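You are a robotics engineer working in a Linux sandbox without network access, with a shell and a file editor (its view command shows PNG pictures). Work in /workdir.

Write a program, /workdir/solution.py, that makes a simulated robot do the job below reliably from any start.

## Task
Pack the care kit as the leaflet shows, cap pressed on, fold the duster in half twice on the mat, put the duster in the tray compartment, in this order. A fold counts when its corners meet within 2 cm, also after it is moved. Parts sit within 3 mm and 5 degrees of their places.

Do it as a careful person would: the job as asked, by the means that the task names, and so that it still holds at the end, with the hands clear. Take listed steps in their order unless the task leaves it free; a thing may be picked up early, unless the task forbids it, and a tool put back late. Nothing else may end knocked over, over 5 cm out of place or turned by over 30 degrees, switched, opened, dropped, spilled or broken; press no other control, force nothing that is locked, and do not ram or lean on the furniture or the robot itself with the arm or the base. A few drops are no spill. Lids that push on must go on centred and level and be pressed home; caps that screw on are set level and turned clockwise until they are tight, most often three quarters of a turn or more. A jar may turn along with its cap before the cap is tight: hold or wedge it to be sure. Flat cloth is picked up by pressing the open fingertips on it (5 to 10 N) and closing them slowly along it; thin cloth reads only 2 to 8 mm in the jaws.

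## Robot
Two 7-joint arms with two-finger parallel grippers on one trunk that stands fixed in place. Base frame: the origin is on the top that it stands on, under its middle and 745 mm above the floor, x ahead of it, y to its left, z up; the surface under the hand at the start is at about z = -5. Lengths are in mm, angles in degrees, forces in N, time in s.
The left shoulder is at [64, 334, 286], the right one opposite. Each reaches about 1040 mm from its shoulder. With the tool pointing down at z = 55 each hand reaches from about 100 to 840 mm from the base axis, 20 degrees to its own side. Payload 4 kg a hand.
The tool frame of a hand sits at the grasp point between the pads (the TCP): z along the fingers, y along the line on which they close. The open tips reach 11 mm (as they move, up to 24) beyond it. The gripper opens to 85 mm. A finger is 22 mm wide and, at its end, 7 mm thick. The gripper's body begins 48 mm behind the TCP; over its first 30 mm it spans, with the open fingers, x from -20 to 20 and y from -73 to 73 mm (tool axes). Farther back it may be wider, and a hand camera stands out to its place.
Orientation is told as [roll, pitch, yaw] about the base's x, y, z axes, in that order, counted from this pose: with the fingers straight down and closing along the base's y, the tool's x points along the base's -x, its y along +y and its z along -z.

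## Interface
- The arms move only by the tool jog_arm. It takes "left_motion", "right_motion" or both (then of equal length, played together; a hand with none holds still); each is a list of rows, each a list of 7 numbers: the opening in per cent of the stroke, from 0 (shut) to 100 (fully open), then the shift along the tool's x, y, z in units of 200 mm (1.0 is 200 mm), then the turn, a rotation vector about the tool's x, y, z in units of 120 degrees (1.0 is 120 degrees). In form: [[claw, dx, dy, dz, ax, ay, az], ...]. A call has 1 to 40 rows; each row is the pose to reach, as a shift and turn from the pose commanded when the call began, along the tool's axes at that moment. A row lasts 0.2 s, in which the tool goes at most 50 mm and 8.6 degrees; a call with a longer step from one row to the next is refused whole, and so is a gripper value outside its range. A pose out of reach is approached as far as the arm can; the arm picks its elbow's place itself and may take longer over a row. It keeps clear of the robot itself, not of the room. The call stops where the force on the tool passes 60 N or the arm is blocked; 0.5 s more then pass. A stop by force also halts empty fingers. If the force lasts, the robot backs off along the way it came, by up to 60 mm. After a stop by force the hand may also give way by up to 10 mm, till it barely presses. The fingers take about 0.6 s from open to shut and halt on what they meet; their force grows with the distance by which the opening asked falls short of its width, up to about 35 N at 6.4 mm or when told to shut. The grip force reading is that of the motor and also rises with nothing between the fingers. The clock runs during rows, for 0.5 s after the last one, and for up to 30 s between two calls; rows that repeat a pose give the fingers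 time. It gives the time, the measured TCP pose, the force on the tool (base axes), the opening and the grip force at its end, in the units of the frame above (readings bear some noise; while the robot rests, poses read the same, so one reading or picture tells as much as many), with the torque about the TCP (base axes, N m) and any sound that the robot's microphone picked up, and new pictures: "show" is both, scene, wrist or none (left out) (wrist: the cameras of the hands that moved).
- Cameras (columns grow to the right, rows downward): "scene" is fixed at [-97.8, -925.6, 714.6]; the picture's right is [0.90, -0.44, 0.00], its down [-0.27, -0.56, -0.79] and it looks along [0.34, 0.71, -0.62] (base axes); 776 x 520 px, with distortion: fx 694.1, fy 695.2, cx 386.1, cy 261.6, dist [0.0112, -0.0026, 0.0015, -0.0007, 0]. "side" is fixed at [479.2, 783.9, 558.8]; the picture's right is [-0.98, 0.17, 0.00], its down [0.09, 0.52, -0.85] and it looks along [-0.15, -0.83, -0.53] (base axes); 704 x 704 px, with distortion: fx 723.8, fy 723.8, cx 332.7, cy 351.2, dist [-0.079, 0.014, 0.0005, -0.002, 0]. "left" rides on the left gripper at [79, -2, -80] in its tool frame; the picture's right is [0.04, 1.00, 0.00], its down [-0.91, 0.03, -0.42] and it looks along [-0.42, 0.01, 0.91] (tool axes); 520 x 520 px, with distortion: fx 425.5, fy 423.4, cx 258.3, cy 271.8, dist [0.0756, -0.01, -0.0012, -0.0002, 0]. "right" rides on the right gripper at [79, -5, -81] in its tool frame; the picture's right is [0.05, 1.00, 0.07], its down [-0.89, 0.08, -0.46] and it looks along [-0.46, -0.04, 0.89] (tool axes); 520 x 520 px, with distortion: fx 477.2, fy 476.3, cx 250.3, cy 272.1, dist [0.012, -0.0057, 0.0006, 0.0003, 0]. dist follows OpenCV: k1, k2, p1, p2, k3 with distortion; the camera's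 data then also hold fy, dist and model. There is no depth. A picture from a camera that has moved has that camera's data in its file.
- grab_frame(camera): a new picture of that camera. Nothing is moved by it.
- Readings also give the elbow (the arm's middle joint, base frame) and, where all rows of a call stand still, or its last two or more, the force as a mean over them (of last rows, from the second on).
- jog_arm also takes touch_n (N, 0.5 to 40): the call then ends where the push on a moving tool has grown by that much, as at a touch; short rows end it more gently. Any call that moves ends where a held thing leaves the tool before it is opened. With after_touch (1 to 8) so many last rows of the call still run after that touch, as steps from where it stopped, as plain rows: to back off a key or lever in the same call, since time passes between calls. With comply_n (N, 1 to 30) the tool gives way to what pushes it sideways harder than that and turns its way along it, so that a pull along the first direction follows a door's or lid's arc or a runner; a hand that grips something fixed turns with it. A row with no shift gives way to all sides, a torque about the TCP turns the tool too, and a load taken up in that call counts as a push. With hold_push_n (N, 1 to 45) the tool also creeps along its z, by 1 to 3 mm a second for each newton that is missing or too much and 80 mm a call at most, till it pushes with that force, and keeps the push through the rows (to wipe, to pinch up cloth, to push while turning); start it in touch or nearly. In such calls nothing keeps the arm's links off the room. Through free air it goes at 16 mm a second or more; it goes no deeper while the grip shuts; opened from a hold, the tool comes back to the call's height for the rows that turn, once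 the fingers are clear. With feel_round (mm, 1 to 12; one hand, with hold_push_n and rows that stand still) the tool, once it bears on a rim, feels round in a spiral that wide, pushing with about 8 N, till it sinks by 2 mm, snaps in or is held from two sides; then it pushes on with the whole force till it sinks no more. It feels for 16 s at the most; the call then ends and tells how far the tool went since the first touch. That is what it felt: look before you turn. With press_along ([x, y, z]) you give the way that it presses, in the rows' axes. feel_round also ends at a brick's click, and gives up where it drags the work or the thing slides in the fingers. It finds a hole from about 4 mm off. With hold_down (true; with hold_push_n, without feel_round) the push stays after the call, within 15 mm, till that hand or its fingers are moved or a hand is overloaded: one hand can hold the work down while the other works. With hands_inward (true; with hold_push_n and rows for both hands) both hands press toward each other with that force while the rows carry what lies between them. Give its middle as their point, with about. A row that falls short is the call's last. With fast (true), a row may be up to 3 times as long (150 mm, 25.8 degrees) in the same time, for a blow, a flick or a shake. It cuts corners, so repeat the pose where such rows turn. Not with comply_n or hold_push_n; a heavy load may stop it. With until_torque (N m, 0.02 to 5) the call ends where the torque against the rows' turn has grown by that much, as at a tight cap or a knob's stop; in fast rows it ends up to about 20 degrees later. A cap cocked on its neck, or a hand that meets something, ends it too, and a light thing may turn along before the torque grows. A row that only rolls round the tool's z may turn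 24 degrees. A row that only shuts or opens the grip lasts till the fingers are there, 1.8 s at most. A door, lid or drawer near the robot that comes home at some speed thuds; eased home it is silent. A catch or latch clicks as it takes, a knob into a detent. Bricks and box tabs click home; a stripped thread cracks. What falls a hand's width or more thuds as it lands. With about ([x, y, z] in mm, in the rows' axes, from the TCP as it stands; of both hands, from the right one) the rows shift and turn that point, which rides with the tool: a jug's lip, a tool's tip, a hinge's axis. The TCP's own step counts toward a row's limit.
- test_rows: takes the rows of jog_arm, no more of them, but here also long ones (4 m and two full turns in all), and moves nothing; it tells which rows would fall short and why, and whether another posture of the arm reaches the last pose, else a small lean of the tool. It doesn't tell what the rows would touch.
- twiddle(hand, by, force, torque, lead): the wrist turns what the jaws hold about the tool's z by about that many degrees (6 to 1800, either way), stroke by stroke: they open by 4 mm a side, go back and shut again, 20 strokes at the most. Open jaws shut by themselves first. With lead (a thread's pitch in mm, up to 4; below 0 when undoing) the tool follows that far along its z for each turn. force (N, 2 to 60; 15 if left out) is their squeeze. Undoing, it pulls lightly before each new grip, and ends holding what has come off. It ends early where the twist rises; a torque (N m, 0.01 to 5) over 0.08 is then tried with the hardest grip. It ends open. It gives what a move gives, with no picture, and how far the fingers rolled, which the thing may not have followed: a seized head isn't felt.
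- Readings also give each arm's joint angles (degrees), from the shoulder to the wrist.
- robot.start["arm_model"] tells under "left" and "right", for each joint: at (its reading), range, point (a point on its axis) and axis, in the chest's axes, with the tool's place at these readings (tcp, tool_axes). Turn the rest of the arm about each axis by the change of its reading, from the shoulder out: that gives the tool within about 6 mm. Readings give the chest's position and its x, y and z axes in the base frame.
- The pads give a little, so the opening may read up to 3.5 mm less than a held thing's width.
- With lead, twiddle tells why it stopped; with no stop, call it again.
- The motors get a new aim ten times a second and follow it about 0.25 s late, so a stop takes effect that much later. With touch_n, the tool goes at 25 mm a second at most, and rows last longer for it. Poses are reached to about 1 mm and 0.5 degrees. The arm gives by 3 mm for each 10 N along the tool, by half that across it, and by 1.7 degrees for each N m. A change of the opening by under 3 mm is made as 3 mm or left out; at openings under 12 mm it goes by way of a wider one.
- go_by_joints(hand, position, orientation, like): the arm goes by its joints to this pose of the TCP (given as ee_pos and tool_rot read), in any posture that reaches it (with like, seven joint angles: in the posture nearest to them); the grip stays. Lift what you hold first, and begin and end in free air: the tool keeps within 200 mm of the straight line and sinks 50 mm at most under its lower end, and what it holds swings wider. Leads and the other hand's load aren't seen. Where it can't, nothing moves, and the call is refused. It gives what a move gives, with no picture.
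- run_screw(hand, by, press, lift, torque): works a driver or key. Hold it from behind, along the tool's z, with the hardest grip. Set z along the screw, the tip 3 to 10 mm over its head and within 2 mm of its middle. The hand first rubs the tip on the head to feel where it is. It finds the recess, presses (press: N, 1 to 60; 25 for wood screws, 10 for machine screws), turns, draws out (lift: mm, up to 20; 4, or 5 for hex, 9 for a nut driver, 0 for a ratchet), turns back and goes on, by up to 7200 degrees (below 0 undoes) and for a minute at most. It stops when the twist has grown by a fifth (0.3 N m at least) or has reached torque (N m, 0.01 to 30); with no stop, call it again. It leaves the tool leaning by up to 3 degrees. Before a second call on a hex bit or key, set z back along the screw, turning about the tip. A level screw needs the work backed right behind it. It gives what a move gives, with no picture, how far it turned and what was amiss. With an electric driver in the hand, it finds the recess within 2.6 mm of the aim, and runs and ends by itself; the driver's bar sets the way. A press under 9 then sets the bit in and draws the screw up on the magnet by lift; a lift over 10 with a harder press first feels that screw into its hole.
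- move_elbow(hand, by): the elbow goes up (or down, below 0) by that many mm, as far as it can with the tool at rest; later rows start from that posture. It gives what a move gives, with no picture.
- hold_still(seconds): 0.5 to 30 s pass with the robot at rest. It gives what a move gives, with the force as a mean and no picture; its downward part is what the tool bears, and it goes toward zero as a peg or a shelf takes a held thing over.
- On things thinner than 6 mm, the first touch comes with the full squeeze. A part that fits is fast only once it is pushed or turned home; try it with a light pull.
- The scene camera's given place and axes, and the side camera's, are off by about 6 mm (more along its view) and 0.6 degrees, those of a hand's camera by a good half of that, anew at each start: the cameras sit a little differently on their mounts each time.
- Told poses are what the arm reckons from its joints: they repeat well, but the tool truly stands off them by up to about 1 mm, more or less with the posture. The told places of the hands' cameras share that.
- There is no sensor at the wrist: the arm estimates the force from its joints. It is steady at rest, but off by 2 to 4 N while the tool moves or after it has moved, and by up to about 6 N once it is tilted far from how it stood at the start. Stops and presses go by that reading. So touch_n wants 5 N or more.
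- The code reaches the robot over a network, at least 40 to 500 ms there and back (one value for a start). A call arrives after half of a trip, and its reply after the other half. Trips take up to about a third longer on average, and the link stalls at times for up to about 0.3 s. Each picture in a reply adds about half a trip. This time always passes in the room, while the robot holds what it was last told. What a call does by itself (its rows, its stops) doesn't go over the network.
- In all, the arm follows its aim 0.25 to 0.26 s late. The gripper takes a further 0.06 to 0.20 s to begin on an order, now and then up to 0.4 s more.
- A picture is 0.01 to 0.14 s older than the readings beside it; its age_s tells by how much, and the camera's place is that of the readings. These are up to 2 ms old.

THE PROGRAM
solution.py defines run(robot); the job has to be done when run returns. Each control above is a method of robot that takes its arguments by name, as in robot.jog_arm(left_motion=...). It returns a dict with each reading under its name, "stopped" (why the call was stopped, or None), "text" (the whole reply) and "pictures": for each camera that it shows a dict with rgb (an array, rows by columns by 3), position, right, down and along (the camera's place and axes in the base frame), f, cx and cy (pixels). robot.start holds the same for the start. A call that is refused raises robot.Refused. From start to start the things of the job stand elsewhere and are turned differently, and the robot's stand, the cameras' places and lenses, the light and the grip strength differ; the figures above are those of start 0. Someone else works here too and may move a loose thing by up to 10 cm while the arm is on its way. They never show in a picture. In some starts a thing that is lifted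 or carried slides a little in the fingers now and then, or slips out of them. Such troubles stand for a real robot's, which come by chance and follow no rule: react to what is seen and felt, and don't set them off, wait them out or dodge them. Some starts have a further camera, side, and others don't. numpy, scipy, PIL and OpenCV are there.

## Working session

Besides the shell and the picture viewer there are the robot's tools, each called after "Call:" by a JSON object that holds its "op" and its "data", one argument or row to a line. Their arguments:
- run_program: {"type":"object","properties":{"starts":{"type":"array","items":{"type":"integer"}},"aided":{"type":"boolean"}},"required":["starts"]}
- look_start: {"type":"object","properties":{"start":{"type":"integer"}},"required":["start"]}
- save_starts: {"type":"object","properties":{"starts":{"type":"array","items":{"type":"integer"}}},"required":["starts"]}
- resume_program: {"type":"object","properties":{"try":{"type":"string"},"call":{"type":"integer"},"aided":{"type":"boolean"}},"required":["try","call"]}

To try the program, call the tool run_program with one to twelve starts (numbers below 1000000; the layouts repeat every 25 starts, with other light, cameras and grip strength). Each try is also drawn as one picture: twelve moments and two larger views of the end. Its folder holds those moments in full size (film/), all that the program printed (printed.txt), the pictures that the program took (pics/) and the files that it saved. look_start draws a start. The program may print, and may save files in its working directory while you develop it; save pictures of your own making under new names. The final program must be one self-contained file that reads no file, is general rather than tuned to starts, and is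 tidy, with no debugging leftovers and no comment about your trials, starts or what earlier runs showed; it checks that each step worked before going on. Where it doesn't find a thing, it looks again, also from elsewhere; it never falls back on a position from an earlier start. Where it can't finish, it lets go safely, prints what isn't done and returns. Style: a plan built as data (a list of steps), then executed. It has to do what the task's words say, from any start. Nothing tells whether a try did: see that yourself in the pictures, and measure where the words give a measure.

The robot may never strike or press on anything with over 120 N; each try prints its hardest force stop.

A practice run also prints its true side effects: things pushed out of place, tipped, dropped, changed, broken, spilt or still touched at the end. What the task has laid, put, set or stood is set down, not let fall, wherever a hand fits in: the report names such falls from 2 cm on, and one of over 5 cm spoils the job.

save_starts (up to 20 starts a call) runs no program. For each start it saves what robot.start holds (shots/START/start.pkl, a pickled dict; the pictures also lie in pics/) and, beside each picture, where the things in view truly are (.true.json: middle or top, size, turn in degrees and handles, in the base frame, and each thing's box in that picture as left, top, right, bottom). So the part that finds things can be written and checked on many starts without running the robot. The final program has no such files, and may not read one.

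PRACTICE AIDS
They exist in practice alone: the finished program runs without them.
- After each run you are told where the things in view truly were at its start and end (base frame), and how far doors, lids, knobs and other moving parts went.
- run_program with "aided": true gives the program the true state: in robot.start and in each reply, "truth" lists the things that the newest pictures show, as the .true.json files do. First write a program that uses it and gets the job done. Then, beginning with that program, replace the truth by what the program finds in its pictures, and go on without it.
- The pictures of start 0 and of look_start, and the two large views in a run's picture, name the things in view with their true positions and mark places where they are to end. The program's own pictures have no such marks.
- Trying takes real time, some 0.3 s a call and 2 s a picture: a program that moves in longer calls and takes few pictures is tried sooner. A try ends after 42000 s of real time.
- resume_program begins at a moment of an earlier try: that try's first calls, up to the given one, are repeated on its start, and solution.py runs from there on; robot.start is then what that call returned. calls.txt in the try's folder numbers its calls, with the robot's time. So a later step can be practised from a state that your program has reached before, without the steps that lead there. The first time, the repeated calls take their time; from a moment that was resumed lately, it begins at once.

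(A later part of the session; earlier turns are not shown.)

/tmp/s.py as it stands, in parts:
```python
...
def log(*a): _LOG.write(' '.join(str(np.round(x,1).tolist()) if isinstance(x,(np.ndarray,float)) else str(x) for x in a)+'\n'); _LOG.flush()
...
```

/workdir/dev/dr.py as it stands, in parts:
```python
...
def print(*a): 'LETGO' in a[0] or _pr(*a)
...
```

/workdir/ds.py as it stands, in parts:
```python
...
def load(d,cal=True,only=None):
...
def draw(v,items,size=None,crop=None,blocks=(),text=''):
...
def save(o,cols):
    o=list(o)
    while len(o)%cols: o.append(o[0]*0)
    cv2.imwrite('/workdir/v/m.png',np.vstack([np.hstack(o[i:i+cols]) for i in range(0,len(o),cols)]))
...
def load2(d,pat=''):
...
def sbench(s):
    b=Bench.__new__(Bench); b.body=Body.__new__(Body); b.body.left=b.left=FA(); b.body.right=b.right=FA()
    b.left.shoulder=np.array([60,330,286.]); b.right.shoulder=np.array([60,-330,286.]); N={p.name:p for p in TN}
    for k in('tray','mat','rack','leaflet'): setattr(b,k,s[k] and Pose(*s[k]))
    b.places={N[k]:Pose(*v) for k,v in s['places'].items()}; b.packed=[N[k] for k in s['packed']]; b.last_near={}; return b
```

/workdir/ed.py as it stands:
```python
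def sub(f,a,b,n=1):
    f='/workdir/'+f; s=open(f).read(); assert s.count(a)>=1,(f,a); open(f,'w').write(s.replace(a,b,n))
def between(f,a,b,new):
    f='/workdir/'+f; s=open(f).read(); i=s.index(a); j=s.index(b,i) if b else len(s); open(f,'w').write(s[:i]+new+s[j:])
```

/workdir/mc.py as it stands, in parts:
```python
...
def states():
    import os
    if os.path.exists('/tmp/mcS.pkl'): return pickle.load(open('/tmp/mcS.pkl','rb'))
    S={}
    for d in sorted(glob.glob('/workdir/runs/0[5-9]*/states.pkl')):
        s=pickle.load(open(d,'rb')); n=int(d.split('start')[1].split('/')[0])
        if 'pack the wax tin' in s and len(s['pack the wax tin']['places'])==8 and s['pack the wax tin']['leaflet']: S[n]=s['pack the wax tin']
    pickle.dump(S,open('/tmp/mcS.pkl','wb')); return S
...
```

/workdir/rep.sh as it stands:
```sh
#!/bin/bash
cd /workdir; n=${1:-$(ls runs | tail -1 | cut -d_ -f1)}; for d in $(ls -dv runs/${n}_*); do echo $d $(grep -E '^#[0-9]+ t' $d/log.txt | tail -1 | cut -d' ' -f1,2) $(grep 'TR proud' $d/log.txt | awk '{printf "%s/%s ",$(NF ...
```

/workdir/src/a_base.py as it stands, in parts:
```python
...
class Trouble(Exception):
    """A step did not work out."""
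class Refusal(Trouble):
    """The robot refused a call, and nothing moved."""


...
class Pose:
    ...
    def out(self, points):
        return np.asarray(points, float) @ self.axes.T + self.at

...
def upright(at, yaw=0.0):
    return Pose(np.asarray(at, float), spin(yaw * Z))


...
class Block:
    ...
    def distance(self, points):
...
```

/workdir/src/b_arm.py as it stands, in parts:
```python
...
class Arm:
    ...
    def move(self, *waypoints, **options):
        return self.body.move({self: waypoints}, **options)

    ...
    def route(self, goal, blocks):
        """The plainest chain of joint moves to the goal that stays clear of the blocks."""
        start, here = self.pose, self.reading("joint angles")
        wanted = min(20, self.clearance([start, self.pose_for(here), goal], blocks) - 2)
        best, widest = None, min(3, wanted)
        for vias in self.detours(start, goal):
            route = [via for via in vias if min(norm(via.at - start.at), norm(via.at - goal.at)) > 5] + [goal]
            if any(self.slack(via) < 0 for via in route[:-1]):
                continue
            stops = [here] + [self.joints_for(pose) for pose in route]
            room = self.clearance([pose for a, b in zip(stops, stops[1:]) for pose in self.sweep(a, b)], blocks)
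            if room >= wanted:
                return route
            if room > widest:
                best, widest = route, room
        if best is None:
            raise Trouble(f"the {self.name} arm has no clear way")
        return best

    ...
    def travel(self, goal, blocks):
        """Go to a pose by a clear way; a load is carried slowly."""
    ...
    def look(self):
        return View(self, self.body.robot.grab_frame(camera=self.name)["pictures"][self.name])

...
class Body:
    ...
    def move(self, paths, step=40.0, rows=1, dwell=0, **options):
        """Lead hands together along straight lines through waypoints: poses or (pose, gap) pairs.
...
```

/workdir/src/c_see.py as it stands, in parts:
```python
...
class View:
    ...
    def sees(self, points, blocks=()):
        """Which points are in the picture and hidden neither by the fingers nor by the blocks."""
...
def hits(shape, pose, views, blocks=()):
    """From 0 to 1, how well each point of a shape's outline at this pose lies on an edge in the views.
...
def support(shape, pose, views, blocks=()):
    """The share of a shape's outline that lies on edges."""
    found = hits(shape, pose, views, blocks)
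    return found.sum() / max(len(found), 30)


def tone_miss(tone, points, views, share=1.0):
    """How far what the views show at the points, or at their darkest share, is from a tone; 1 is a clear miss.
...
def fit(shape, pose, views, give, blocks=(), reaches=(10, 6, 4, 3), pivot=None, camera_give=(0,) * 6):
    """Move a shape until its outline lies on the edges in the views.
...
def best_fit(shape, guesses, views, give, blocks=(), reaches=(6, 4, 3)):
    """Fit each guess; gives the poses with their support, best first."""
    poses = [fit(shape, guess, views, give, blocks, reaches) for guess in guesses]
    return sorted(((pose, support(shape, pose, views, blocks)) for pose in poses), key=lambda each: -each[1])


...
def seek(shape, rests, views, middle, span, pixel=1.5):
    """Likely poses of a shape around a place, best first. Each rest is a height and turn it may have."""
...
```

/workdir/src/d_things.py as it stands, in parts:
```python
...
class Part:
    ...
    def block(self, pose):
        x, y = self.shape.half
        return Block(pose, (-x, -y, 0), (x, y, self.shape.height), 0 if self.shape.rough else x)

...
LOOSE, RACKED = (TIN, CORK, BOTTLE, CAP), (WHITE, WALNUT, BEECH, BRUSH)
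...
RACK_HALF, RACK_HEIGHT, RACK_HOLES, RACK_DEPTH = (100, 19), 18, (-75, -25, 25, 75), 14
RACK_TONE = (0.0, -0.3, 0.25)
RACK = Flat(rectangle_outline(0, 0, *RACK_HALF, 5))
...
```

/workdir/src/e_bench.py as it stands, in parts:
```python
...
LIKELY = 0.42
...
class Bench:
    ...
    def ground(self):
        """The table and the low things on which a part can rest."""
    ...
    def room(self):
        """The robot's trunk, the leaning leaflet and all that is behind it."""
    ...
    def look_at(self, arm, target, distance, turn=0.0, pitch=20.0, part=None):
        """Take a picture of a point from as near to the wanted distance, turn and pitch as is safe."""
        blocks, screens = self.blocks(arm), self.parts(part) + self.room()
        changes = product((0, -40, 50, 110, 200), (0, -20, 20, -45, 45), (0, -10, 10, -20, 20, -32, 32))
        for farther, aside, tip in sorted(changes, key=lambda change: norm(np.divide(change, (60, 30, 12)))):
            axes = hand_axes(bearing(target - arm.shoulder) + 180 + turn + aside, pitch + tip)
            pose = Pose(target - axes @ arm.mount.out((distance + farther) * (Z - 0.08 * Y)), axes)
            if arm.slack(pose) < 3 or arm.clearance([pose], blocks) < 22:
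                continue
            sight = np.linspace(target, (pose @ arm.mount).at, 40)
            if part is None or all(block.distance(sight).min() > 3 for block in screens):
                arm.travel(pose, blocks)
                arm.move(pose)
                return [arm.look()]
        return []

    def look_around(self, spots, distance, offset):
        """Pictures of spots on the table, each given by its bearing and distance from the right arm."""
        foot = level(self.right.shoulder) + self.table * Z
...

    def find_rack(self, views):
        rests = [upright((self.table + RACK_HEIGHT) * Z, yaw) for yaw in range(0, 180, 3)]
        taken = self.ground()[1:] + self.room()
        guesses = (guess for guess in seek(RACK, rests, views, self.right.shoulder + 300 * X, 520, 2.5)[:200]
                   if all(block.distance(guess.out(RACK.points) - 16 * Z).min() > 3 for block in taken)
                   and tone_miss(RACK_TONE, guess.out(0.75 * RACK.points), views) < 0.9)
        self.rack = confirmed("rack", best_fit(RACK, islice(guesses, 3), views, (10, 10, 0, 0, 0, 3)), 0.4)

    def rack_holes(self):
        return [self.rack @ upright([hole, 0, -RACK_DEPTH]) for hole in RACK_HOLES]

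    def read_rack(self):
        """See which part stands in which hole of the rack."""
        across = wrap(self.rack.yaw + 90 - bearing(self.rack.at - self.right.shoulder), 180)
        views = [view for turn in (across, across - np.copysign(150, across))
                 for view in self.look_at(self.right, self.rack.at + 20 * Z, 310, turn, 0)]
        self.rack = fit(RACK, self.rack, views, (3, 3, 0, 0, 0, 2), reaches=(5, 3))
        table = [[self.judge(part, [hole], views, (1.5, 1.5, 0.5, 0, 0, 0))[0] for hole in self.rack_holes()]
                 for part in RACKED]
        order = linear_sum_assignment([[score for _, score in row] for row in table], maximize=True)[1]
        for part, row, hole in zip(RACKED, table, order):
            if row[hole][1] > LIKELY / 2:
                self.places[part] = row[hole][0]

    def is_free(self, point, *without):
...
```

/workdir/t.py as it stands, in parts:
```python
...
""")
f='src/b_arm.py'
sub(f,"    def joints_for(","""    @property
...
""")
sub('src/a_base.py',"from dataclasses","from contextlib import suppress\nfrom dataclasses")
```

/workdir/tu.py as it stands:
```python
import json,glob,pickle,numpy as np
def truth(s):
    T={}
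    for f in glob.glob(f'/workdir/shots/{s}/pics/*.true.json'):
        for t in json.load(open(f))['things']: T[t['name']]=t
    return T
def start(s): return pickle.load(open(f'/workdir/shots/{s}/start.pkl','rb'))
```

Call:
{"op": "run_program", "data": {
  "starts": [0,7,12,2],
  "aided": true
}}

```text
start 0: the program ran to its end; ended at 2939 s after 1300 calls; force stops 0; side effects: none; picture: runs/100_start0/film.png
truly, at the start (base frame, mm): small wax tin middle [188.0, -312.0, 9.0], turned 12.0 degrees; cork block middle [263.0, -353.0, 12.0], turned -151.0 degrees; oil bottle middle [489.0, -401.0, 37.0], turned 14.0 degrees; wax brush middle [296.0, -426.0, 44.0], turned -85.0 degrees; beech wax stick middle [396.0, -418.0, 29.0], turned -85.0 degrees; walnut wax stick middle [446.0, -413.0, 29.0], turned -85.0 degrees; white wax stick middle [346.0, -422.0, 29.0], turned -85.0 degrees; bottle cap middle [341.0, -558.0, 4.0], turned 50.0 degrees; duster middle [384.0, 146.0, 0.0], its own corners [[222.0, 251.0, -1.0], [274.0, -15.0, -1.0], [547.0, 39.0, -1.0], [495.0, 305.0, -1.0]], 99% lying open; mat top [373.0, 133.0, -2.0], turned -85.0 degrees; tray compartment top [469.0, -162.0, 1.0], turned -82.0 degrees; wooden tray middle [400.0, -171.0, 10.0], turned -82.0 degrees; leaflet middle [680.0, -34.0, 128.0], turned -85.0 degrees
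truly, at the end (base frame, mm): small wax tin middle [325.0, -122.0, 25.0], turned 40.0 degrees; cork block middle [345.0, -182.0, 24.0], turned 99.0 degrees; oil bottle middle [351.0, -245.0, 43.0], turned -110.0 degrees; wax brush middle [330.0, -304.0, 23.0], turned -27.0 degrees; beech wax stick middle [269.0, -168.0, 31.0], turned -31.0 degrees; walnut wax stick middle [276.0, -213.0, 31.0], turned -58.0 degrees; white wax stick middle [283.0, -258.0, 31.0], turned -52.0 degrees; bottle cap middle [351.0, -245.0, 82.0], turned 96.0 degrees; duster middle [384.0, 146.0, 0.0], its own corners [[222.0, 251.0, -1.0], [274.0, -15.0, -1.0], [547.0, 39.0, -1.0], [495.0, 305.0, -1.0]], 99% lying open; mat top [373.0, 133.0, -2.0], turned -85.0 degrees; tray compartment top [469.0, -160.0, 1.0], turned -81.0 degrees

start 7: the program ran to its end; ended at 2987 s after 1216 calls; force stops 0; side effects: none; picture: runs/100_start7/film.png
truly, at the start (base frame, mm): small wax tin middle [237.0, -485.0, 5.0], turned 178.0 degrees; cork block middle [141.0, -407.0, 8.0], turned 171.0 degrees; oil bottle middle [282.0, -328.0, 33.0], turned 82.0 degrees; wax brush middle [314.0, -399.0, 40.0], turned -84.0 degrees; beech wax stick middle [265.0, -404.0, 25.0], turned -84.0 degrees; walnut wax stick middle [414.0, -389.0, 25.0], turned -84.0 degrees; white wax stick middle [364.0, -394.0, 25.0], turned -84.0 degrees; bottle cap middle [397.0, -294.0, 0.0], turned 71.0 degrees; duster middle [328.0, 136.0, -5.0], its own corners [[173.0, 252.0, -5.0], [208.0, -16.0, -5.0], [483.0, 19.0, -5.0], [448.0, 288.0, -5.0]], 100% lying open; mat top [332.0, 156.0, -6.0], turned -84.0 degrees; tray compartment top [429.0, -149.0, -3.0], turned -85.0 degrees; wooden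 tray middle [359.0, -155.0, 6.0], turned -85.0 degrees; leaflet middle [645.0, -18.0, 124.0], turned -84.0 degrees
truly, at the end (base frame, mm): small wax tin middle [288.0, -100.0, 21.0], turned -151.0 degrees; cork block middle [107.0, -235.0, 6.0], turned 156.0 degrees; oil bottle middle [307.0, -226.0, 39.0], turned 177.0 degrees; wax brush middle [223.0, -98.0, 42.0], turned 172.0 degrees; beech wax stick middle [228.0, -143.0, 27.0], turned 155.0 degrees; walnut wax stick middle [233.0, -189.0, 27.0], turned -24.0 degrees; white wax stick middle [237.0, -236.0, 27.0], turned -21.0 degrees; bottle cap middle [307.0, -226.0, 78.0], turned 98.0 degrees; duster middle [328.0, 136.0, -5.0], its own corners [[173.0, 252.0, -5.0], [208.0, -16.0, -5.0], [483.0, 19.0, -5.0], [448.0, 288.0, -5.0]], 100% lying open; mat top [332.0, 156.0, -6.0], turned -84.0 degrees; tray compartment top [429.0, -147.0, -3.0], turned -84.0 degrees; wooden tray middle [359.0, -154.0, 6.0], turned -84.0 degrees

start 12: the program ran to its end; ended at 1748 s after 842 calls; force stops 0; side effects: none; picture: runs/100_start12/film.png
truly, at the start (base frame, mm): small wax tin middle [677.0, -493.0, 12.0], turned -166.0 degrees; cork block middle [428.0, -532.0, 15.0], turned -44.0 degrees; oil bottle middle [730.0, -245.0, 40.0], turned -137.0 degrees; wax brush middle [602.0, -433.0, 47.0], turned -43.0 degrees; beech wax stick middle [670.0, -360.0, 32.0], turned -43.0 degrees; walnut wax stick middle [636.0, -396.0, 32.0], turned -43.0 degrees; white wax stick middle [568.0, -470.0, 32.0], turned -43.0 degrees; bottle cap middle [778.0, -207.0, 7.0], turned -150.0 degrees; duster middle [266.0, -37.0, 2.0], its own corners [[75.0, -70.0, 2.0], [293.0, -229.0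, 2.0], [458.0, -6.0, 2.0], [239.0, 155.0, 2.0]], 99% lying open; mat top [248.0, -6.0, 1.0], turned -43.0 degrees; tray compartment top [532.0, -177.0, 4.0], turned -41.0 degrees; leaflet middle [598.0, 72.0, 131.0], turned -43.0 degrees; wooden tray middle [485.0, -230.0, 13.0], turned -41.0 degrees
truly, at the end (base frame, mm): small wax tin middle [394.0, -239.0, 28.0], turned -81.0 degrees; cork block middle [449.0, -272.0, 27.0], turned -40.0 degrees; oil bottle middle [495.0, -316.0, 46.0], turned 89.0 degrees; wax brush middle [345.0, -283.0, 49.0], turned -31.0 degrees; beech wax stick middle [382.0, -312.0, 34.0], turned -122.0 degrees; walnut wax stick middle [417.0, -342.0, 34.0], turned -41.0 degrees; white wax stick middle [453.0, -371.0, 34.0], turned -48.0 degrees; bottle cap middle [495.0, -316.0, 85.0], turned 95.0 degrees; duster middle [266.0, -37.0, 2.0], its own corners [[75.0, -70.0, 2.0], [293.0, -229.0, 2.0], [458.0, -6.0, 2.0], [239.0, 155.0, 2.0]], 99% lying open; mat top [248.0, -6.0, 1.0], turned -43.0 degrees; tray compartment top [527.0, -173.0, 4.0], turned -40.0 degrees; wooden tray middle [482.0, -227.0, 13.0], turned -40.0 degrees; leaflet middle [598.0, 72.0, 131.0], turned -43.0 degrees

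start 2: the program ran to its end; ended at 595 s after 297 calls; force stops 0; side effects: none; picture: runs/100_start2/film.png
truly, at the start (base frame, mm): small wax tin middle [345.0, -414.0, 9.0], turned 54.0 degrees; cork block middle [473.0, -327.0, 12.0], turned -104.0 degrees; oil bottle middle [171.0, -362.0, 37.0], turned 139.0 degrees; wax brush middle [299.0, -345.0, 44.0], turned -90.0 degrees; beech wax stick middle [349.0, -345.0, 29.0], turned -90.0 degrees; walnut wax stick middle [249.0, -345.0, 29.0], turned -90.0 degrees; white wax stick middle [399.0, -345.0, 29.0], turned -90.0 degrees; bottle cap middle [255.0, -433.0, 4.0], turned -122.0 degrees; duster middle [385.0, 226.0, 0.0], its own corners [[237.0, 350.0, -1.0], [257.0, 80.0, -1.0], [534.0, 101.0, -1.0], [514.0, 371.0, -1.0]], 99% lying open; mat top [374.0, 205.0, -2.0], turned -90.0 degrees; tray compartment top [446.0, -110.0, 1.0], turned -92.0 degrees; wooden tray middle [376.0, -107.0, 10.0], turned -92.0 degrees; leaflet middle [660.0, 20.0, 128.0], turned -91.0 degrees
truly, at the end (base frame, mm): small wax tin middle [345.0, -414.0, 9.0], turned 54.0 degrees; cork block middle [473.0, -327.0, 12.0], turned -104.0 degrees; oil bottle middle [171.0, -362.0, 37.0], turned 139.0 degrees; wax brush middle [299.0, -345.0, 44.0], turned -90.0 degrees; beech wax stick middle [349.0, -345.0, 29.0], turned -90.0 degrees; walnut wax stick middle [249.0, -345.0, 29.0], turned -90.0 degrees; white wax stick middle [399.0, -345.0, 29.0], turned -90.0 degrees; bottle cap middle [255.0, -433.0, 4.0], turned -122.0 degrees; duster middle [385.0, 226.0, 0.0], its own corners [[237.0, 350.0, -1.0], [257.0, 80.0, -1.0], [534.0, 101.0, -1.0], [514.0, 371.0, -1.0]], 99% lying open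; mat top [374.0, 205.0, -2.0], turned -90.0 degrees; tray compartment top [446.0, -110.0, 1.0], turned -92.0 degrees; leaflet middle [660.0, 20.0, 128.0], turned -91.0 degrees; wooden tray middle [376.0, -107.0, 10.0], turned -92.0 degrees
```

```bash
cd /workdir && ./rep.sh 100 230
```

```text
runs/100_start0 #1300 t2939.2 0.4/0.0 0.1/0.0 0.0/0.0 1.5/2.0 0.4/1.0 0.1/0.0 0.3/0.0 0.4/0.0
> wax tin True p e0[-95,8,14] p off [1,0,0] 0
> cork block True p e0[-109,-166,-15] p e0[161,-180,-15] p e0[160,-180,-13] p off [-1,0,0] 0
> wall oil bottle tray
!! pack the oil bottle: the fingers did not shut on the oil bottle
> oil bottle True e0[76,-113,-14] S e0[76,-118,-14]  N e0[76,-118,-14]  N e0[74,-130,-14]  N e0[90,-145,-14] off [-1,0,0] 0
> wall bottle cap tray
> bottle cap True e0[40,-109,-19]  N e0[40,-117,-18] S p e0[100,-180,-18] p h off [0,0,0] 0
> white wax stick True p e0[-114,-96,30] p off [0,1,0] 0
> walnut wax stick True p e0[2,-205,0] p off [1,0,0] 0
> beech wax stick True p e0[-115,9,30] p off [1,0,0] 0
!! pack the wax brush: the right arm has no clear way
!! pack the wax brush: the right arm has no clear way
!! pack the wax brush: the right arm has no clear way
> wax brush False p off [40,-190,-23] 62
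runs/100_start2 #297 t594.6
!! find the parts of the kit: the right arm has no clear way
!! find the parts of the kit: the right arm has no clear way
!! find the parts of the kit: the right arm has no clear way
!! Not done: find the parts of the kit; seed; prep; try; prep; try; prep; try; prep; try; prep; try; prep; try; prep; try; prep; try
runs/100_start7 #1215 t2986.9 0.5/0.0 0.3/0.0 2.0/1.0 0.7/0.0 0.7/0.0 0.7/0.0 0.3/0.0 0.4/0.0
> wax tin True p e0[29,43,-10] p off [0,2,0] 0
!! pack the cork block: the cork block was not found
!! pack the cork block: the cork block was not found
!! pack the cork block: the cork block was not found
> cork block False p off [-41,-162,72] 0
> wall oil bottle rack
> oil bottle True e1[-48,-205,-14]  N e0[-52,-193,-14]  N e1[-59,-182,-14] p off [0,0,0] 0
> wall bottle cap tray
> bottle cap True e0[-6,-110,-18] S p e1[141,-180,-19] p h off [1,0,1] 0
> white wax stick True p e1[-87,-140,-23] p e0[120,-181,0] p off [1,0,0] 0
> walnut wax stick True p e1[-95,-1,30] p off [1,1,0] 0
> beech wax stick True p e0[-56,-152,-23] p off [0,1,0] 0
> wax brush True p e1[-67,-29,9] p off [0,0,0] 0
runs/100_start12 #841 t1748.0 0.4/0.0 -0.0/0.0 0.1/0.0 1.6/1.0 0.5/0.0 0.1/0.0 0.2/0.0 0.2/0.0 0.5/0.0
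> wax tin True p e0[-59,-137,-16] p off [0,1,0] 0
> cork block True p e0[-126,-79,17] p off [0,1,0] 0
> wall oil bottle tray
> oil bottle True e0[89,-114,-14]  N e0[85,-124,-14]  N e0[79,-128,-14]  N e0[81,-142,-14] p off [-1,1,0] 0
> wall bottle cap tray
> bottle cap True e0[44,-109,-19] S p e0[-239,-140,-18] p h off [0,0,1] 0
> white wax stick True p e0[-129,-83,30] p off [1,0,0] 0
> walnut wax stick True p e0[-124,-32,30] p off [0,0,0] 0
> beech wax stick True p e0[-109,-5,30] p off [1,0,0] 0
> wax brush True p e0[-83,-42,45] p off [-1,1,0] 0
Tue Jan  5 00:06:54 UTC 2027
```

```bash
cd /workdir && grep -n -B14 -m1 'no clear way' runs/100_start2/log.txt | cut -c1-220; echo; grep -n -B8 'no clear way' runs/100_start0/log.txt | cut -c1-220 | head -30
```

```text
344-#287 t560.3 jog r  [298.3, 281.0, 131.7] [0.1, 5.0, -55.7] F [0.4, 0.1, 0.6] gap 85.1 0.1 q [66, 54, -2, 53, -3, 70, 58] 
345-#288 PIC right find_parts/search/search/confirm
346-TR judge ['confirm', 'sightings'] wax brush [0.25, 0.2, 0.16] [-7.4, 559.1, -36.2] tilt 90 0 (1.1s)
347-TR judge ['sightings', 'tipped'] wax brush [0.32, 0.27, 0.25] [-10.6, 622.9, -23.2] tilt 86 0 (1.4s)
348-TR judge ['sightings', 'tipped'] wax brush [0.3, 0.26, 0.25] [-5.8, 564.0, -23.4] tilt 86 0 (0.5s)
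349-#289 t570.3 go_ r  [410.7, 221.0, 191.1] [0.0, -5.1, -174.9] F [-0.6, -0.6, -0.1] gap 85.1 0.1 q [56, 58, 0, 34, -4, 91, -50] 
350-#290 t571.1 jog r  [410.6, 221.1, 191.2] [0.0, -5.1, -174.9] F [-0.4, -0.6, -0.2] gap 85.1 0.0 q [56, 58, 0, 34, -4, 91, -50] 
351-#291 PIC right find_parts/search/search/confirm
352-#292 t577.1 go_ r  [375.5, 236.4, 156.6] [0.1, -4.9, -65.2] F [0.0, -0.2, 1.4] gap 85.1 0.1 q [62, 57, -2, 42, 6, 84, 51] 
353-#293 t577.9 jog r  [375.5, 236.4, 156.5] [0.0, -4.9, -65.2] F [-0.1, -0.3, 1.3] gap 85.1 0.1 q [62, 57, -2, 42, 6, 84, 51] 
354-#294 PIC right find_parts/search/search/confirm
355-TR judge ['confirm', 'sightings'] wax brush [0.31, 0.22, 0.23] [33.7, 636.3, -36.1] tilt 90 0 (1.0s)
356-TR judge ['sightings', 'tipped'] wax brush [0.32, 0.3, 0.3] [33.6, 636.0, -33.9] tilt 87 0 (1.4s)
357-TR judge ['sightings', 'tipped'] wax brush [0.32, 0.31, 0.3] [33.6, 636.0, -34.0] tilt 87 0 (0.5s)
358:REP !! find the parts of the kit: the right arm has no clear way

1476-#1041 t2307.6 jog r  [270.2, -96.6, 193.9] [-0.1, -5.0, -79.4] F [-0.3, -0.1, 0.4] gap 85.2 0.0 q [50, 12, -2, 117, 5, 55, 46] 
1477-#1042 PIC right tryp/pack/search/search/confirm
1478-TR judge ['confirm', 'sightings'] wax brush [0.19, 0.15, 0.13] [-66.4, 225.8, -18.6] tilt 90 62 (1.5s)
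1479-TR judge ['sightings', 'tipped'] wax brush [0.19, 0.2, 0.17] [-2.1, 115.2, 53.5] tilt 17 62 (2.3s)
1480-TR judge ['sightings', 'tipped'] wax brush [0.19, 0.19, 0.14] [-66.2, 224.8, -15.7] tilt 98 62 (0.7s)
1481-#1043 t2319.0 go_ r  [160.5, 227.6, 150.3] [0.2, -36.9, 169.7] F [2.3, 0.4, 0.8] gap 85.2 0.1 q [61, 50, 0, 69, -36, 76, -58] 
1482-#1044 t2319.7 jog r  [160.7, 227.5, 150.5] [0.1, -36.9, 169.8] F [2.4, 0.5, 0.8] gap 85.2 0.0 q [61, 50, 0, 70, -36, 76, -58] 
1483-#1045 PIC right tryp/pack/search/search/confirm
1484:REP !! pack the wax brush: the right arm has no clear way
--
1629-#1165 t2600.8 jog r  [270.0, -96.7, 193.9] [0.0, -4.7, -79.7] F [-0.3, 2.3, 1.3] gap 85.2 0.0 q [49, 12, -2, 117, 5, 55, 46] 
1630-#1166 PIC right tryp/pack/search/search/confirm
1631-TR judge ['confirm', 'sightings'] wax brush [0.19, 0.16, 0.15] [-67.0, 225.8, -18.6] tilt 90 62 (1.6s)
1632-TR judge ['sightings', 'tipped'] wax brush [0.2, 0.16, 0.14] [-66.8, 224.8, -15.9] tilt 98 62 (1.8s)
1633-TR judge ['sightings', 'tipped'] wax brush [0.21, 0.15, 0.14] [-66.7, 224.8, -15.9] tilt 98 62 (0.6s)
1634-#1167 t2611.7 go_ r  [160.3, 228.0, 149.9] [0.1, -36.8, 169.7] F [1.5, 0.2, 1.0] gap 85.2 0.1 q [61, 50, -1, 69, -35, 76, -58] 
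1635-#1168 t2612.5 jog r  [160.6, 227.9, 150.2] [0.1, -36.8, 169.7] F [1.6, 0.2, 1.0] gap 85.2 0.2 q [61, 50, -1, 70, -35, 76, -58] 
1636-#1169 PIC right tryp/pack/search/search/confirm
1637:REP !! pack the wax brush: the right arm has no clear way
--
1791-#1295 t2919.7 jog r  [269.8, -96.1, 193.4] [0.2, -4.9, -79.5] F [-0.9, 1.5, 0.5] gap 85.2 0.1 q [51, 12, -1, 117, 5, 55, 46] 
1792-#1296 PIC right tryp/pack/search/search/confirm
1793-TR judge ['confirm', 'sightings'] wax brush [0.17, 0.16, 0.14] [-18.8, 231.5, -18.6] tilt 90 62 (1.7s)
1794-TR judge ['sightings', 'tipped'] wax brush [0.2, 0.18, 0.15] [-66.6, 225.0, -16.1] tilt 98 62 (2.5s)
1795-TR judge ['sightings', 'tipped'] wax brush [0.13, 0.09, 0.07] [-15.9, 231.3, -21.2] tilt 85 62 (0.7s)
1796-#1297 t2931.5 go_ r  [160.6, 227.7, 149.8] [-0.1, -37.0, 170.2] F [1.5, -0.2, 1.4] gap 85.2 0.1 q [61, 50, 0, 69, -36, 76, -58] 
1797-#1298 t2932.3 jog r  [160.6, 227.7, 149.9] [-0.2, -36.9, 170.2] F [1.6, -0.2, 1.4] gap 85.2 0.1 q [61, 50, 0, 69, -36, 76, -58] 
1798-#1299 PIC right tryp/pack/search/search/confirm
1799:REP !! pack the wax brush: the right arm has no clear way
```

```bash
cd /workdir && grep -E 'TR judge|REP' runs/100_start2/log.txt | cut -c1-170 | head -44 | grep -vE "read_rack.*stick"; echo; grep -E "TR judge.*brush" runs/099_start2/log.txt | head -4 | cut -c1-170; echo;  grep -nE 'TR judge.*brush' runs/100_start0/log.txt | cut -c1-170 | sed -n 5,24p
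```

```text
REP STEP find the tray, the mat and the leaflet #2
REP STEP find the parts of the kit #24
TR judge ['find_parts', 'read_rack'] wax brush [-0.38] [371.8, -382.0, 0.5] tilt 0 0 (0.0s)
TR judge ['find_parts', 'read_rack'] wax brush [-0.39] [371.9, -332.2, 0.5] tilt 0 0 (0.0s)
TR judge ['find_parts', 'read_rack'] wax brush [-0.33] [370.7, -281.6, 0.5] tilt 0 0 (0.0s)
TR judge ['find_parts', 'read_rack'] wax brush [-0.09] [372.1, -231.9, 0.4] tilt 0 0 (0.0s)
TR judge ['find_parts', 'sightings'] wax tin [0.77, 0.18, 0.16] [-0.2, -0.1, 0.6] tilt 0 0 (0.6s)
TR judge ['confirm', 'sightings'] wax tin [0.73, 0.73, 0.13] [-0.3, -0.1, 0.6] tilt 0 0 (0.3s)
TR judge ['find_parts', 'sightings'] cork block [0.96, 0.15, 0.11] [-0.4, -0.2, 0.4] tilt 0 0 (0.6s)
TR judge ['confirm', 'sightings'] cork block [0.97, 0.97, 0.97] [-0.4, -0.3, 0.4] tilt 0 0 (0.6s)
TR judge ['find_parts', 'sightings'] oil bottle [0.77, -0.17, -0.19] [0.6, -0.3, 0.5] tilt 0 0 (0.5s)
TR judge ['confirm', 'sightings'] oil bottle [0.75, 0.75, 0.15] [0.4, -0.2, 0.2] tilt 0 0 (0.2s)
TR judge ['find_parts', 'sightings'] bottle cap [0.87, 0.08, 0.08] [-0.4, -0.7, 0.1] tilt 0 0 (0.5s)
TR judge ['confirm', 'sightings'] bottle cap [0.82, 0.82, -0.05] [-0.6, -0.6, 0.1] tilt 0 0 (0.2s)
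TR judge ['find_parts', 'sightings'] white wax stick [0.32, 0.16, 0.18] [-0.5, -0.2, -3.4] tilt 0 0 (0.4s)
TR judge ['confirm', 'sightings'] white wax stick [0.17, 0.16, 0.16] [-8.9, 11.4, -3.5] tilt 0 0 (0.2s)
TR judge ['search', 'sightings'] white wax stick [0.33, 0.3, 0.3] [-0.4, -0.1, -3.4] tilt 0 0 (3.5s)
TR judge ['sightings', 'tipped'] white wax stick [0.72, 0.72, 0.51] [-0.4, -0.3, 1.5] tilt 0 0 (3.3s)
TR judge ['sightings', 'tipped'] white wax stick [0.72, 0.72, 0.72] [-0.4, -0.3, 1.6] tilt 0 0 (1.8s)
TR judge ['confirm', 'sightings'] white wax stick [0.24, 0.21, 0.18] [-2.3, 6.8, -26.7] tilt 90 0 (0.8s)
TR judge ['sightings', 'tipped'] white wax stick [0.75, 0.64, 0.62] [-0.5, -0.1, 0.0] tilt 0 0 (1.4s)
TR judge ['sightings', 'tipped'] white wax stick [0.75, 0.75, 0.75] [-0.5, -0.1, 0.0] tilt 0 0 (0.7s)
TR judge ['find_parts', 'sightings'] walnut wax stick [0.27, 0.09, 0.08] [-0.4, -0.1, -3.4] tilt 0 0 (0.5s)
TR judge ['confirm', 'sightings'] walnut wax stick [0.14, 0.14, 0.1] [-0.5, -0.3, -3.5] tilt 0 0 (0.3s)
TR judge ['search', 'sightings'] walnut wax stick [0.26, 0.31, 0.32] [-0.2, -0.3, -3.4] tilt 0 0 (3.8s)
TR judge ['sightings', 'tipped'] walnut wax stick [0.65, 0.6, 0.52] [-0.1, -0.3, 1.1] tilt 1 0 (4.5s)
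TR judge ['sightings', 'tipped'] walnut wax stick [0.65, 0.65, 0.65] [-0.2, -0.3, 1.2] tilt 0 0 (2.1s)
TR judge ['confirm', 'sightings'] walnut wax stick [0.15, 0.14, 0.14] [50.5, 5.0, -3.5] tilt 0 0 (0.8s)
TR judge ['sightings', 'tipped'] walnut wax stick [0.68, 0.55, 0.48] [-0.4, -0.2, 0.5] tilt 0 0 (2.0s)
TR judge ['sightings', 'tipped'] walnut wax stick [0.67, 0.67, 0.66] [-0.5, -0.1, 0.5] tilt 0 0 (0.6s)
TR judge ['find_parts', 'sightings'] beech wax stick [0.35, 0.01, -0.2] [-0.5, -0.2, -3.4] tilt 0 0 (0.4s)
TR judge ['confirm', 'sightings'] beech wax stick [0.18, 0.17, 0.01] [-0.6, -0.0, -3.5] tilt 0 0 (0.3s)

TR judge ['find_parts', 'read_rack'] wax brush [-0.01] [-51.0, -1.5, -0.3] tilt 0 0 (0.0s)
TR judge ['find_parts', 'read_rack'] wax brush [0.71] [-0.7, -0.3, 0.2] tilt 0 0 (0.0s)
TR judge ['find_parts', 'read_rack'] wax brush [0.13] [49.5, -2.6, -0.2] tilt 0 0 (0.0s)
TR judge ['find_parts', 'read_rack'] wax brush [-0.63] [99.2, -2.3, -0.2] tilt 0 0 (0.0s)

1295:TR judge ['advance', 'approach'] wax brush [0.74] [0.5, -0.4, 0.7] tilt 0 0 (0.0s)
1345:TR judge ['search', 'sightings'] wax brush [0.27, 0.22, 0.17] [-50.1, 124.9, 47.1] tilt 0 62 (2.7s)
1346:TR judge ['sightings', 'tipped'] wax brush [0.28, 0.25, 0.22] [-51.2, 83.6, 31.8] tilt 164 62 (3.9s)
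1347:TR judge ['sightings', 'tipped'] wax brush [0.48, 0.34, 0.31] [-59.7, 133.5, 19.4] tilt 171 62 (1.4s)
1354:TR judge ['confirm', 'sightings'] wax brush [0.17, 0.19, 0.18] [-48.6, 127.6, 47.1] tilt 0 62 (1.7s)
1355:TR judge ['sightings', 'tipped'] wax brush [0.29, 0.22, 0.17] [-50.4, 110.9, 47.1] tilt 159 62 (1.9s)
1356:TR judge ['sightings', 'tipped'] wax brush [0.31, 0.31, 0.28] [-50.4, 112.7, 48.9] tilt 160 62 (0.8s)
1363:TR judge ['confirm', 'sightings'] wax brush [0.24, 0.2, 0.19] [-55.0, 90.5, 47.0] tilt 0 62 (1.5s)
1364:TR judge ['sightings', 'tipped'] wax brush [0.36, 0.28, 0.27] [-50.7, 102.4, 37.5] tilt 159 62 (2.4s)
1365:TR judge ['sightings', 'tipped'] wax brush [0.34, 0.29, 0.26] [-49.2, 103.5, 33.6] tilt 160 62 (0.8s)
1402:TR judge ['search', 'sightings'] wax brush [0.4, 0.2, 0.17] [-54.6, 90.5, 47.0] tilt 0 62 (4.6s)
1403:TR judge ['sightings', 'tipped'] wax brush [0.43, 0.36, 0.28] [-54.1, 90.0, 46.6] tilt 1 62 (7.0s)
1404:TR judge ['sightings', 'tipped'] wax brush [0.6, 0.55, 0.44] [-53.7, 90.9, 29.4] tilt 177 62 (2.4s)
1411:TR judge ['confirm', 'sightings'] wax brush [0.19, 0.18, 0.16] [-67.3, 226.1, -18.6] tilt 90 62 (1.7s)
1412:TR judge ['sightings', 'tipped'] wax brush [0.18, 0.18, 0.13] [-64.3, 225.4, -15.8] tilt 98 62 (1.9s)
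1413:TR judge ['sightings', 'tipped'] wax brush [0.21, 0.18, 0.15] [-72.2, 220.4, -5.0] tilt 64 62 (0.6s)
1420:TR judge ['confirm', 'sightings'] wax brush [0.19, 0.19, 0.19] [67.7, 71.0, 23.1] tilt 0 62 (1.4s)
1421:TR judge ['sightings', 'tipped'] wax brush [0.28, 0.26, 0.24] [65.6, 86.1, 26.4] tilt 163 62 (2.5s)
1422:TR judge ['sightings', 'tipped'] wax brush [0.23, 0.2, 0.21] [66.6, 79.1, 32.3] tilt 13 62 (1.0s)
1460:TR judge ['search', 'sightings'] wax brush [0.39, 0.32, 0.28] [115.8, -109.1, 33.0] tilt 0 62 (4.5s)
```

```bash
cd /workdir && cat > t52.py <<'E'
from ds import *
o=[]
for d in ('runs/100_start2','runs/099_start2'):
    V=[v for v in load2(d,'find_parts/look_around')][:11]
    S=pickle.load(open(d+'/states.pkl','rb')); b=sbench(S['find the parts of the kit']); self=b; views=V
    rests = [upright((self.table + RACK_HEIGHT) * Z, yaw) for yaw in range(0, 180, 3)]
    taken = self.ground()[1:] + self.room()
    G=[g for g in seek(RACK, rests, views, self.right.shoulder + 300 * X, 520, 2.5)[:200] if all(block.distance(g.out(RACK.points) - 16 * Z).min() > 3 for block in taken)]
    for g in G[:7]:
        p,s=best_fit(RACK,[g],views,(10, 10, 0, 0, 0, 3))[0]
        print(g.at,round(g.yaw),round(tone_miss(RACK_TONE, g.out(0.75 * RACK.points), views),2),p.at,round(s,2),len(hits(RACK,p,views)))
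    b.find_rack(V); print(b.rack.at)
    if not o:
      for p in (b.rack,G[0]):
        v=max(V,key=lambda v:v.sees(p.out(RACK.points)).mean()); o.append(draw(v,[(RACK,p)],440))
save(o,2)
E
python3 t52.py
```

```text
[ 322.5  -345.     13.47] 0 0.16 [ 323.66 -346.53   13.47] 0.48 385
[-160.    -42.5    13.47] 0 1.5 [-160.44  -44.69   13.47] 0.28 48
[-160.   -482.5    13.47] 0 1.5 [-161.59 -483.85   13.47] 0.21 85
[-160.   -505.     13.47] 0 1.5 [-161.47 -509.33   13.47] 0.15 74
[-160.   -105.     13.47] 0 1.5 [-161.87 -102.34   13.47] 0.17 48
[ 667.5  -652.5    13.47] 90 0.2 [ 670.04 -651.94   13.47] 0.51 97
[ 390.   -345.     13.47] 0 0.19 [ 390.61 -346.18   13.47] 0.26 354
[ 670.04 -651.94   13.47]
[ 325.   -345.     12.73] 0 0.16 [ 323.86 -346.44   12.73] 0.47 387
[-160.    -45.     12.73] 0 1.5 [-160.63  -44.71   12.73] 0.28 47
[-160.   -505.     12.73] 0 1.5 [-161.15 -506.61   12.73] 0.22 76
[-160.   -482.5    12.73] 0 1.5 [-161.23 -483.66   12.73] 0.2 86
[-160.   -530.     12.73] 0 1.5 [-161.2  -532.76   12.73] 0.24 70
[-160.   -105.     12.73] 0 1.5 [-162.02 -101.81   12.73] 0.2 47
[ 390.   -345.     12.73] 0 0.22 [ 390.86 -346.03   12.73] 0.25 355
[ 323.86 -346.44   12.73]
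```

View /workdir/v/m.png

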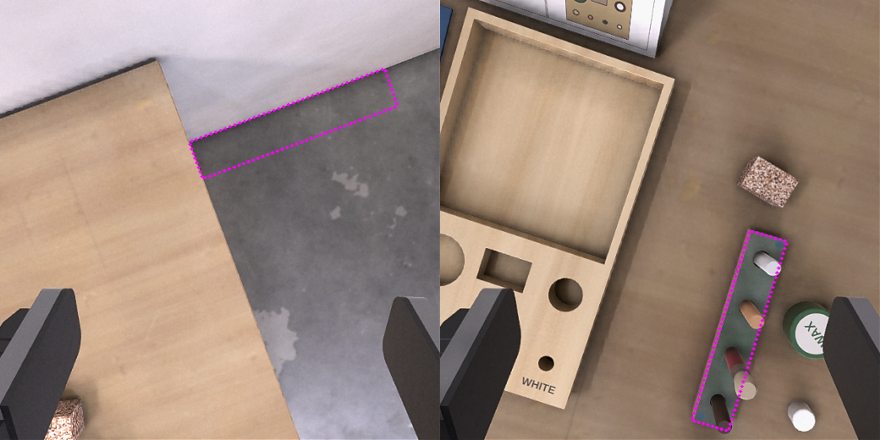

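```bash
cd /workdir && python3 - <<'E'
from ed import *
between('src/e_bench.py','    def find_rack(self, views):','    def rack_holes(self):','''    def find_rack(self, views):
        """Find the rack: the likeliest outline of one in which parts are seen to stand."""
        rests = [upright((self.table + RACK_HEIGHT) * Z, yaw) for yaw in range(0, 180, 3)]
        taken = self.ground()[1:] + self.room()
        guesses = (guess for guess in seek(RACK, rests, views, self.right.shoulder + 300 * X, 520, 2.5)[:200]
                   if all(block.distance(guess.out(RACK.points) - 16 * Z).min() > 3 for block in taken)
                   and tone_miss(RACK_TONE, guess.out(0.75 * RACK.points), views) < 0.9)
        racks = [fit(RACK, guess, views, (10, 10, 0, 0, 0, 3), reaches=(6, 4, 3)) for guess in islice(guesses, 4)]
        for self.rack in sorted(racks, key=lambda rack: -hits(RACK, rack, views).sum() * support(RACK, rack, views)):
            if places := self.read_rack():
                self.places = places
                return
        self.rack = None
        raise Trouble("the rack was not found")

''')
sub('src/e_bench.py','''"""See which part stands in which hole of the rack."""''','''"""The poses of the parts that stand in the rack's holes, if there are several."""''')
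sub('src/e_bench.py','''        for part, row, hole in zip(RACKED, table, order):
            if row[hole][1] > LIKELY / 2:
                self.places[part] = row[hole][0]
''','''        seen = {part: row[hole] for part, row, hole in zip(RACKED, table, order)}
        several = sum(score > LIKELY for _, score in seen.values()) > 1
        return {part: pose for part, (pose, score) in seen.items() if several and score > LIKELY / 2}
''')
sub('src/b_arm.py','raise Trouble(f"the {self.name} arm has no clear way")','raise Refusal(f"the {self.name} arm has no clear way")')
sub('src/a_base.py','"""The robot refused a call, and nothing moved."""','"""A move could not be begun."""')
sub('src/e_bench.py','''                arm.travel(pose, blocks)
                arm.move(pose)
                return [arm.look()]
''','''                try:
                    arm.travel(pose, blocks)
                except Refusal:
                    break
                arm.move(pose)
                return [arm.look()]
''')
E
cat > t53.py <<'E'
from ds import *
o=[]
for d,name,lo in (('runs/100_start0','wax brush',930),('runs/100_start7','cork block',180)):
    V=[v for v in load2(d,'surveys$') if v.n>lo][:3]; print([v.n for v in V],V[-1].T[name])
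    L=[l for l in open(d+'/log.txt')]
    c=np.array({'wax brush':[330,-304,23.],'cork block':[107,-235,6.]}[name])
    o+=[draw(v,[],330,(c,110)) for v in V]
save(o,3)
E
python3 t53.py; grep -nE 'TR judge.*cork|PIC.*surveys$' runs/100_start7/log.txt | cut -c1-150 | sed -n 3,22p
```

```text
[933, 1051, 1054] {'name': 'wax brush', 'centre': [330.0, -304.0, 23.0], 'size': [19.0, 19.0, 90.0], 'yaw': -27.0, 'tilt': 62, 'foot_top_z': [-10.0, 56.0]}
[182, 185, 321] {'name': 'cork block', 'centre': [277.0, -328.0, 92.0], 'size': [45.0, 30.0, 34.0], 'yaw': -129.0, 'tilt': 0, 'foot_top_z': [75.0, 109.0]}
149:#115 PIC right tryp/pack/search/search/surveys
152:#118 PIC right tryp/pack/search/search/surveys
155:#121 PIC right tryp/pack/search/search/surveys
214:TR judge ['advance', 'approach'] cork block [0.89] [-1.2, 0.2, 0.1] tilt 0 0 (0.0s)
234:#179 PIC right tryp/pack/search/search/surveys
237:#182 PIC right tryp/pack/search/search/surveys
240:#185 PIC right tryp/pack/search/search/surveys
241:TR judge ['search', 'sightings'] cork block [0.2, 0.18, 0.16] [118.5, 41.4, -78.1] tilt 90 0 (1.4s)
242:TR judge ['sightings', 'tipped'] cork block [0.46, 0.46, 0.46] [26.5, 163.3, -82.5] tilt 177 0 (4.2s)
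243:TR judge ['sightings', 'tipped'] cork block [0.51, 0.51, 0.5] [26.7, 164.8, -86.4] tilt 175 0 (1.6s)
250:TR judge ['confirm', 'sightings'] cork block [0.08, -0.0, -0.02] [32.5, 200.8, -53.6] tilt 0 0 (1.7s)
251:TR judge ['sightings', 'tipped'] cork block [0.11, 0.11, 0.12] [31.0, 206.2, -53.6] tilt 21 0 (3.0s)
252:TR judge ['sightings', 'tipped'] cork block [0.23, 0.22, 0.15] [32.1, 202.0, -55.1] tilt 8 0 (1.1s)
259:TR judge ['confirm', 'sightings'] cork block [0.04, 0.03, 0.02] [117.5, 42.6, -78.1] tilt 90 0 (1.5s)
260:TR judge ['sightings', 'tipped'] cork block [0.07, 0.07, 0.04] [51.7, 89.3, -54.3] tilt 17 0 (3.0s)
261:TR judge ['sightings', 'tipped'] cork block [0.1, 0.09, 0.06] [116.1, 42.4, -76.4] tilt 86 0 (1.2s)
268:TR judge ['confirm', 'sightings'] cork block [0.17, 0.15, 0.06] [31.5, 202.8, -53.8] tilt 0 0 (1.7s)
269:TR judge ['sightings', 'tipped'] cork block [0.21, 0.22, 0.2] [35.3, 200.5, -50.5] tilt 164 0 (2.9s)
270:TR judge ['sightings', 'tipped'] cork block [0.25, 0.25, 0.25] [31.2, 203.3, -55.9] tilt 5 0 (1.0s)
308:TR judge ['search', 'sightings'] cork block [0.23, 0.22, 0.2] [42.5, 231.6, -53.5] tilt 0 0 (3.0s)
```

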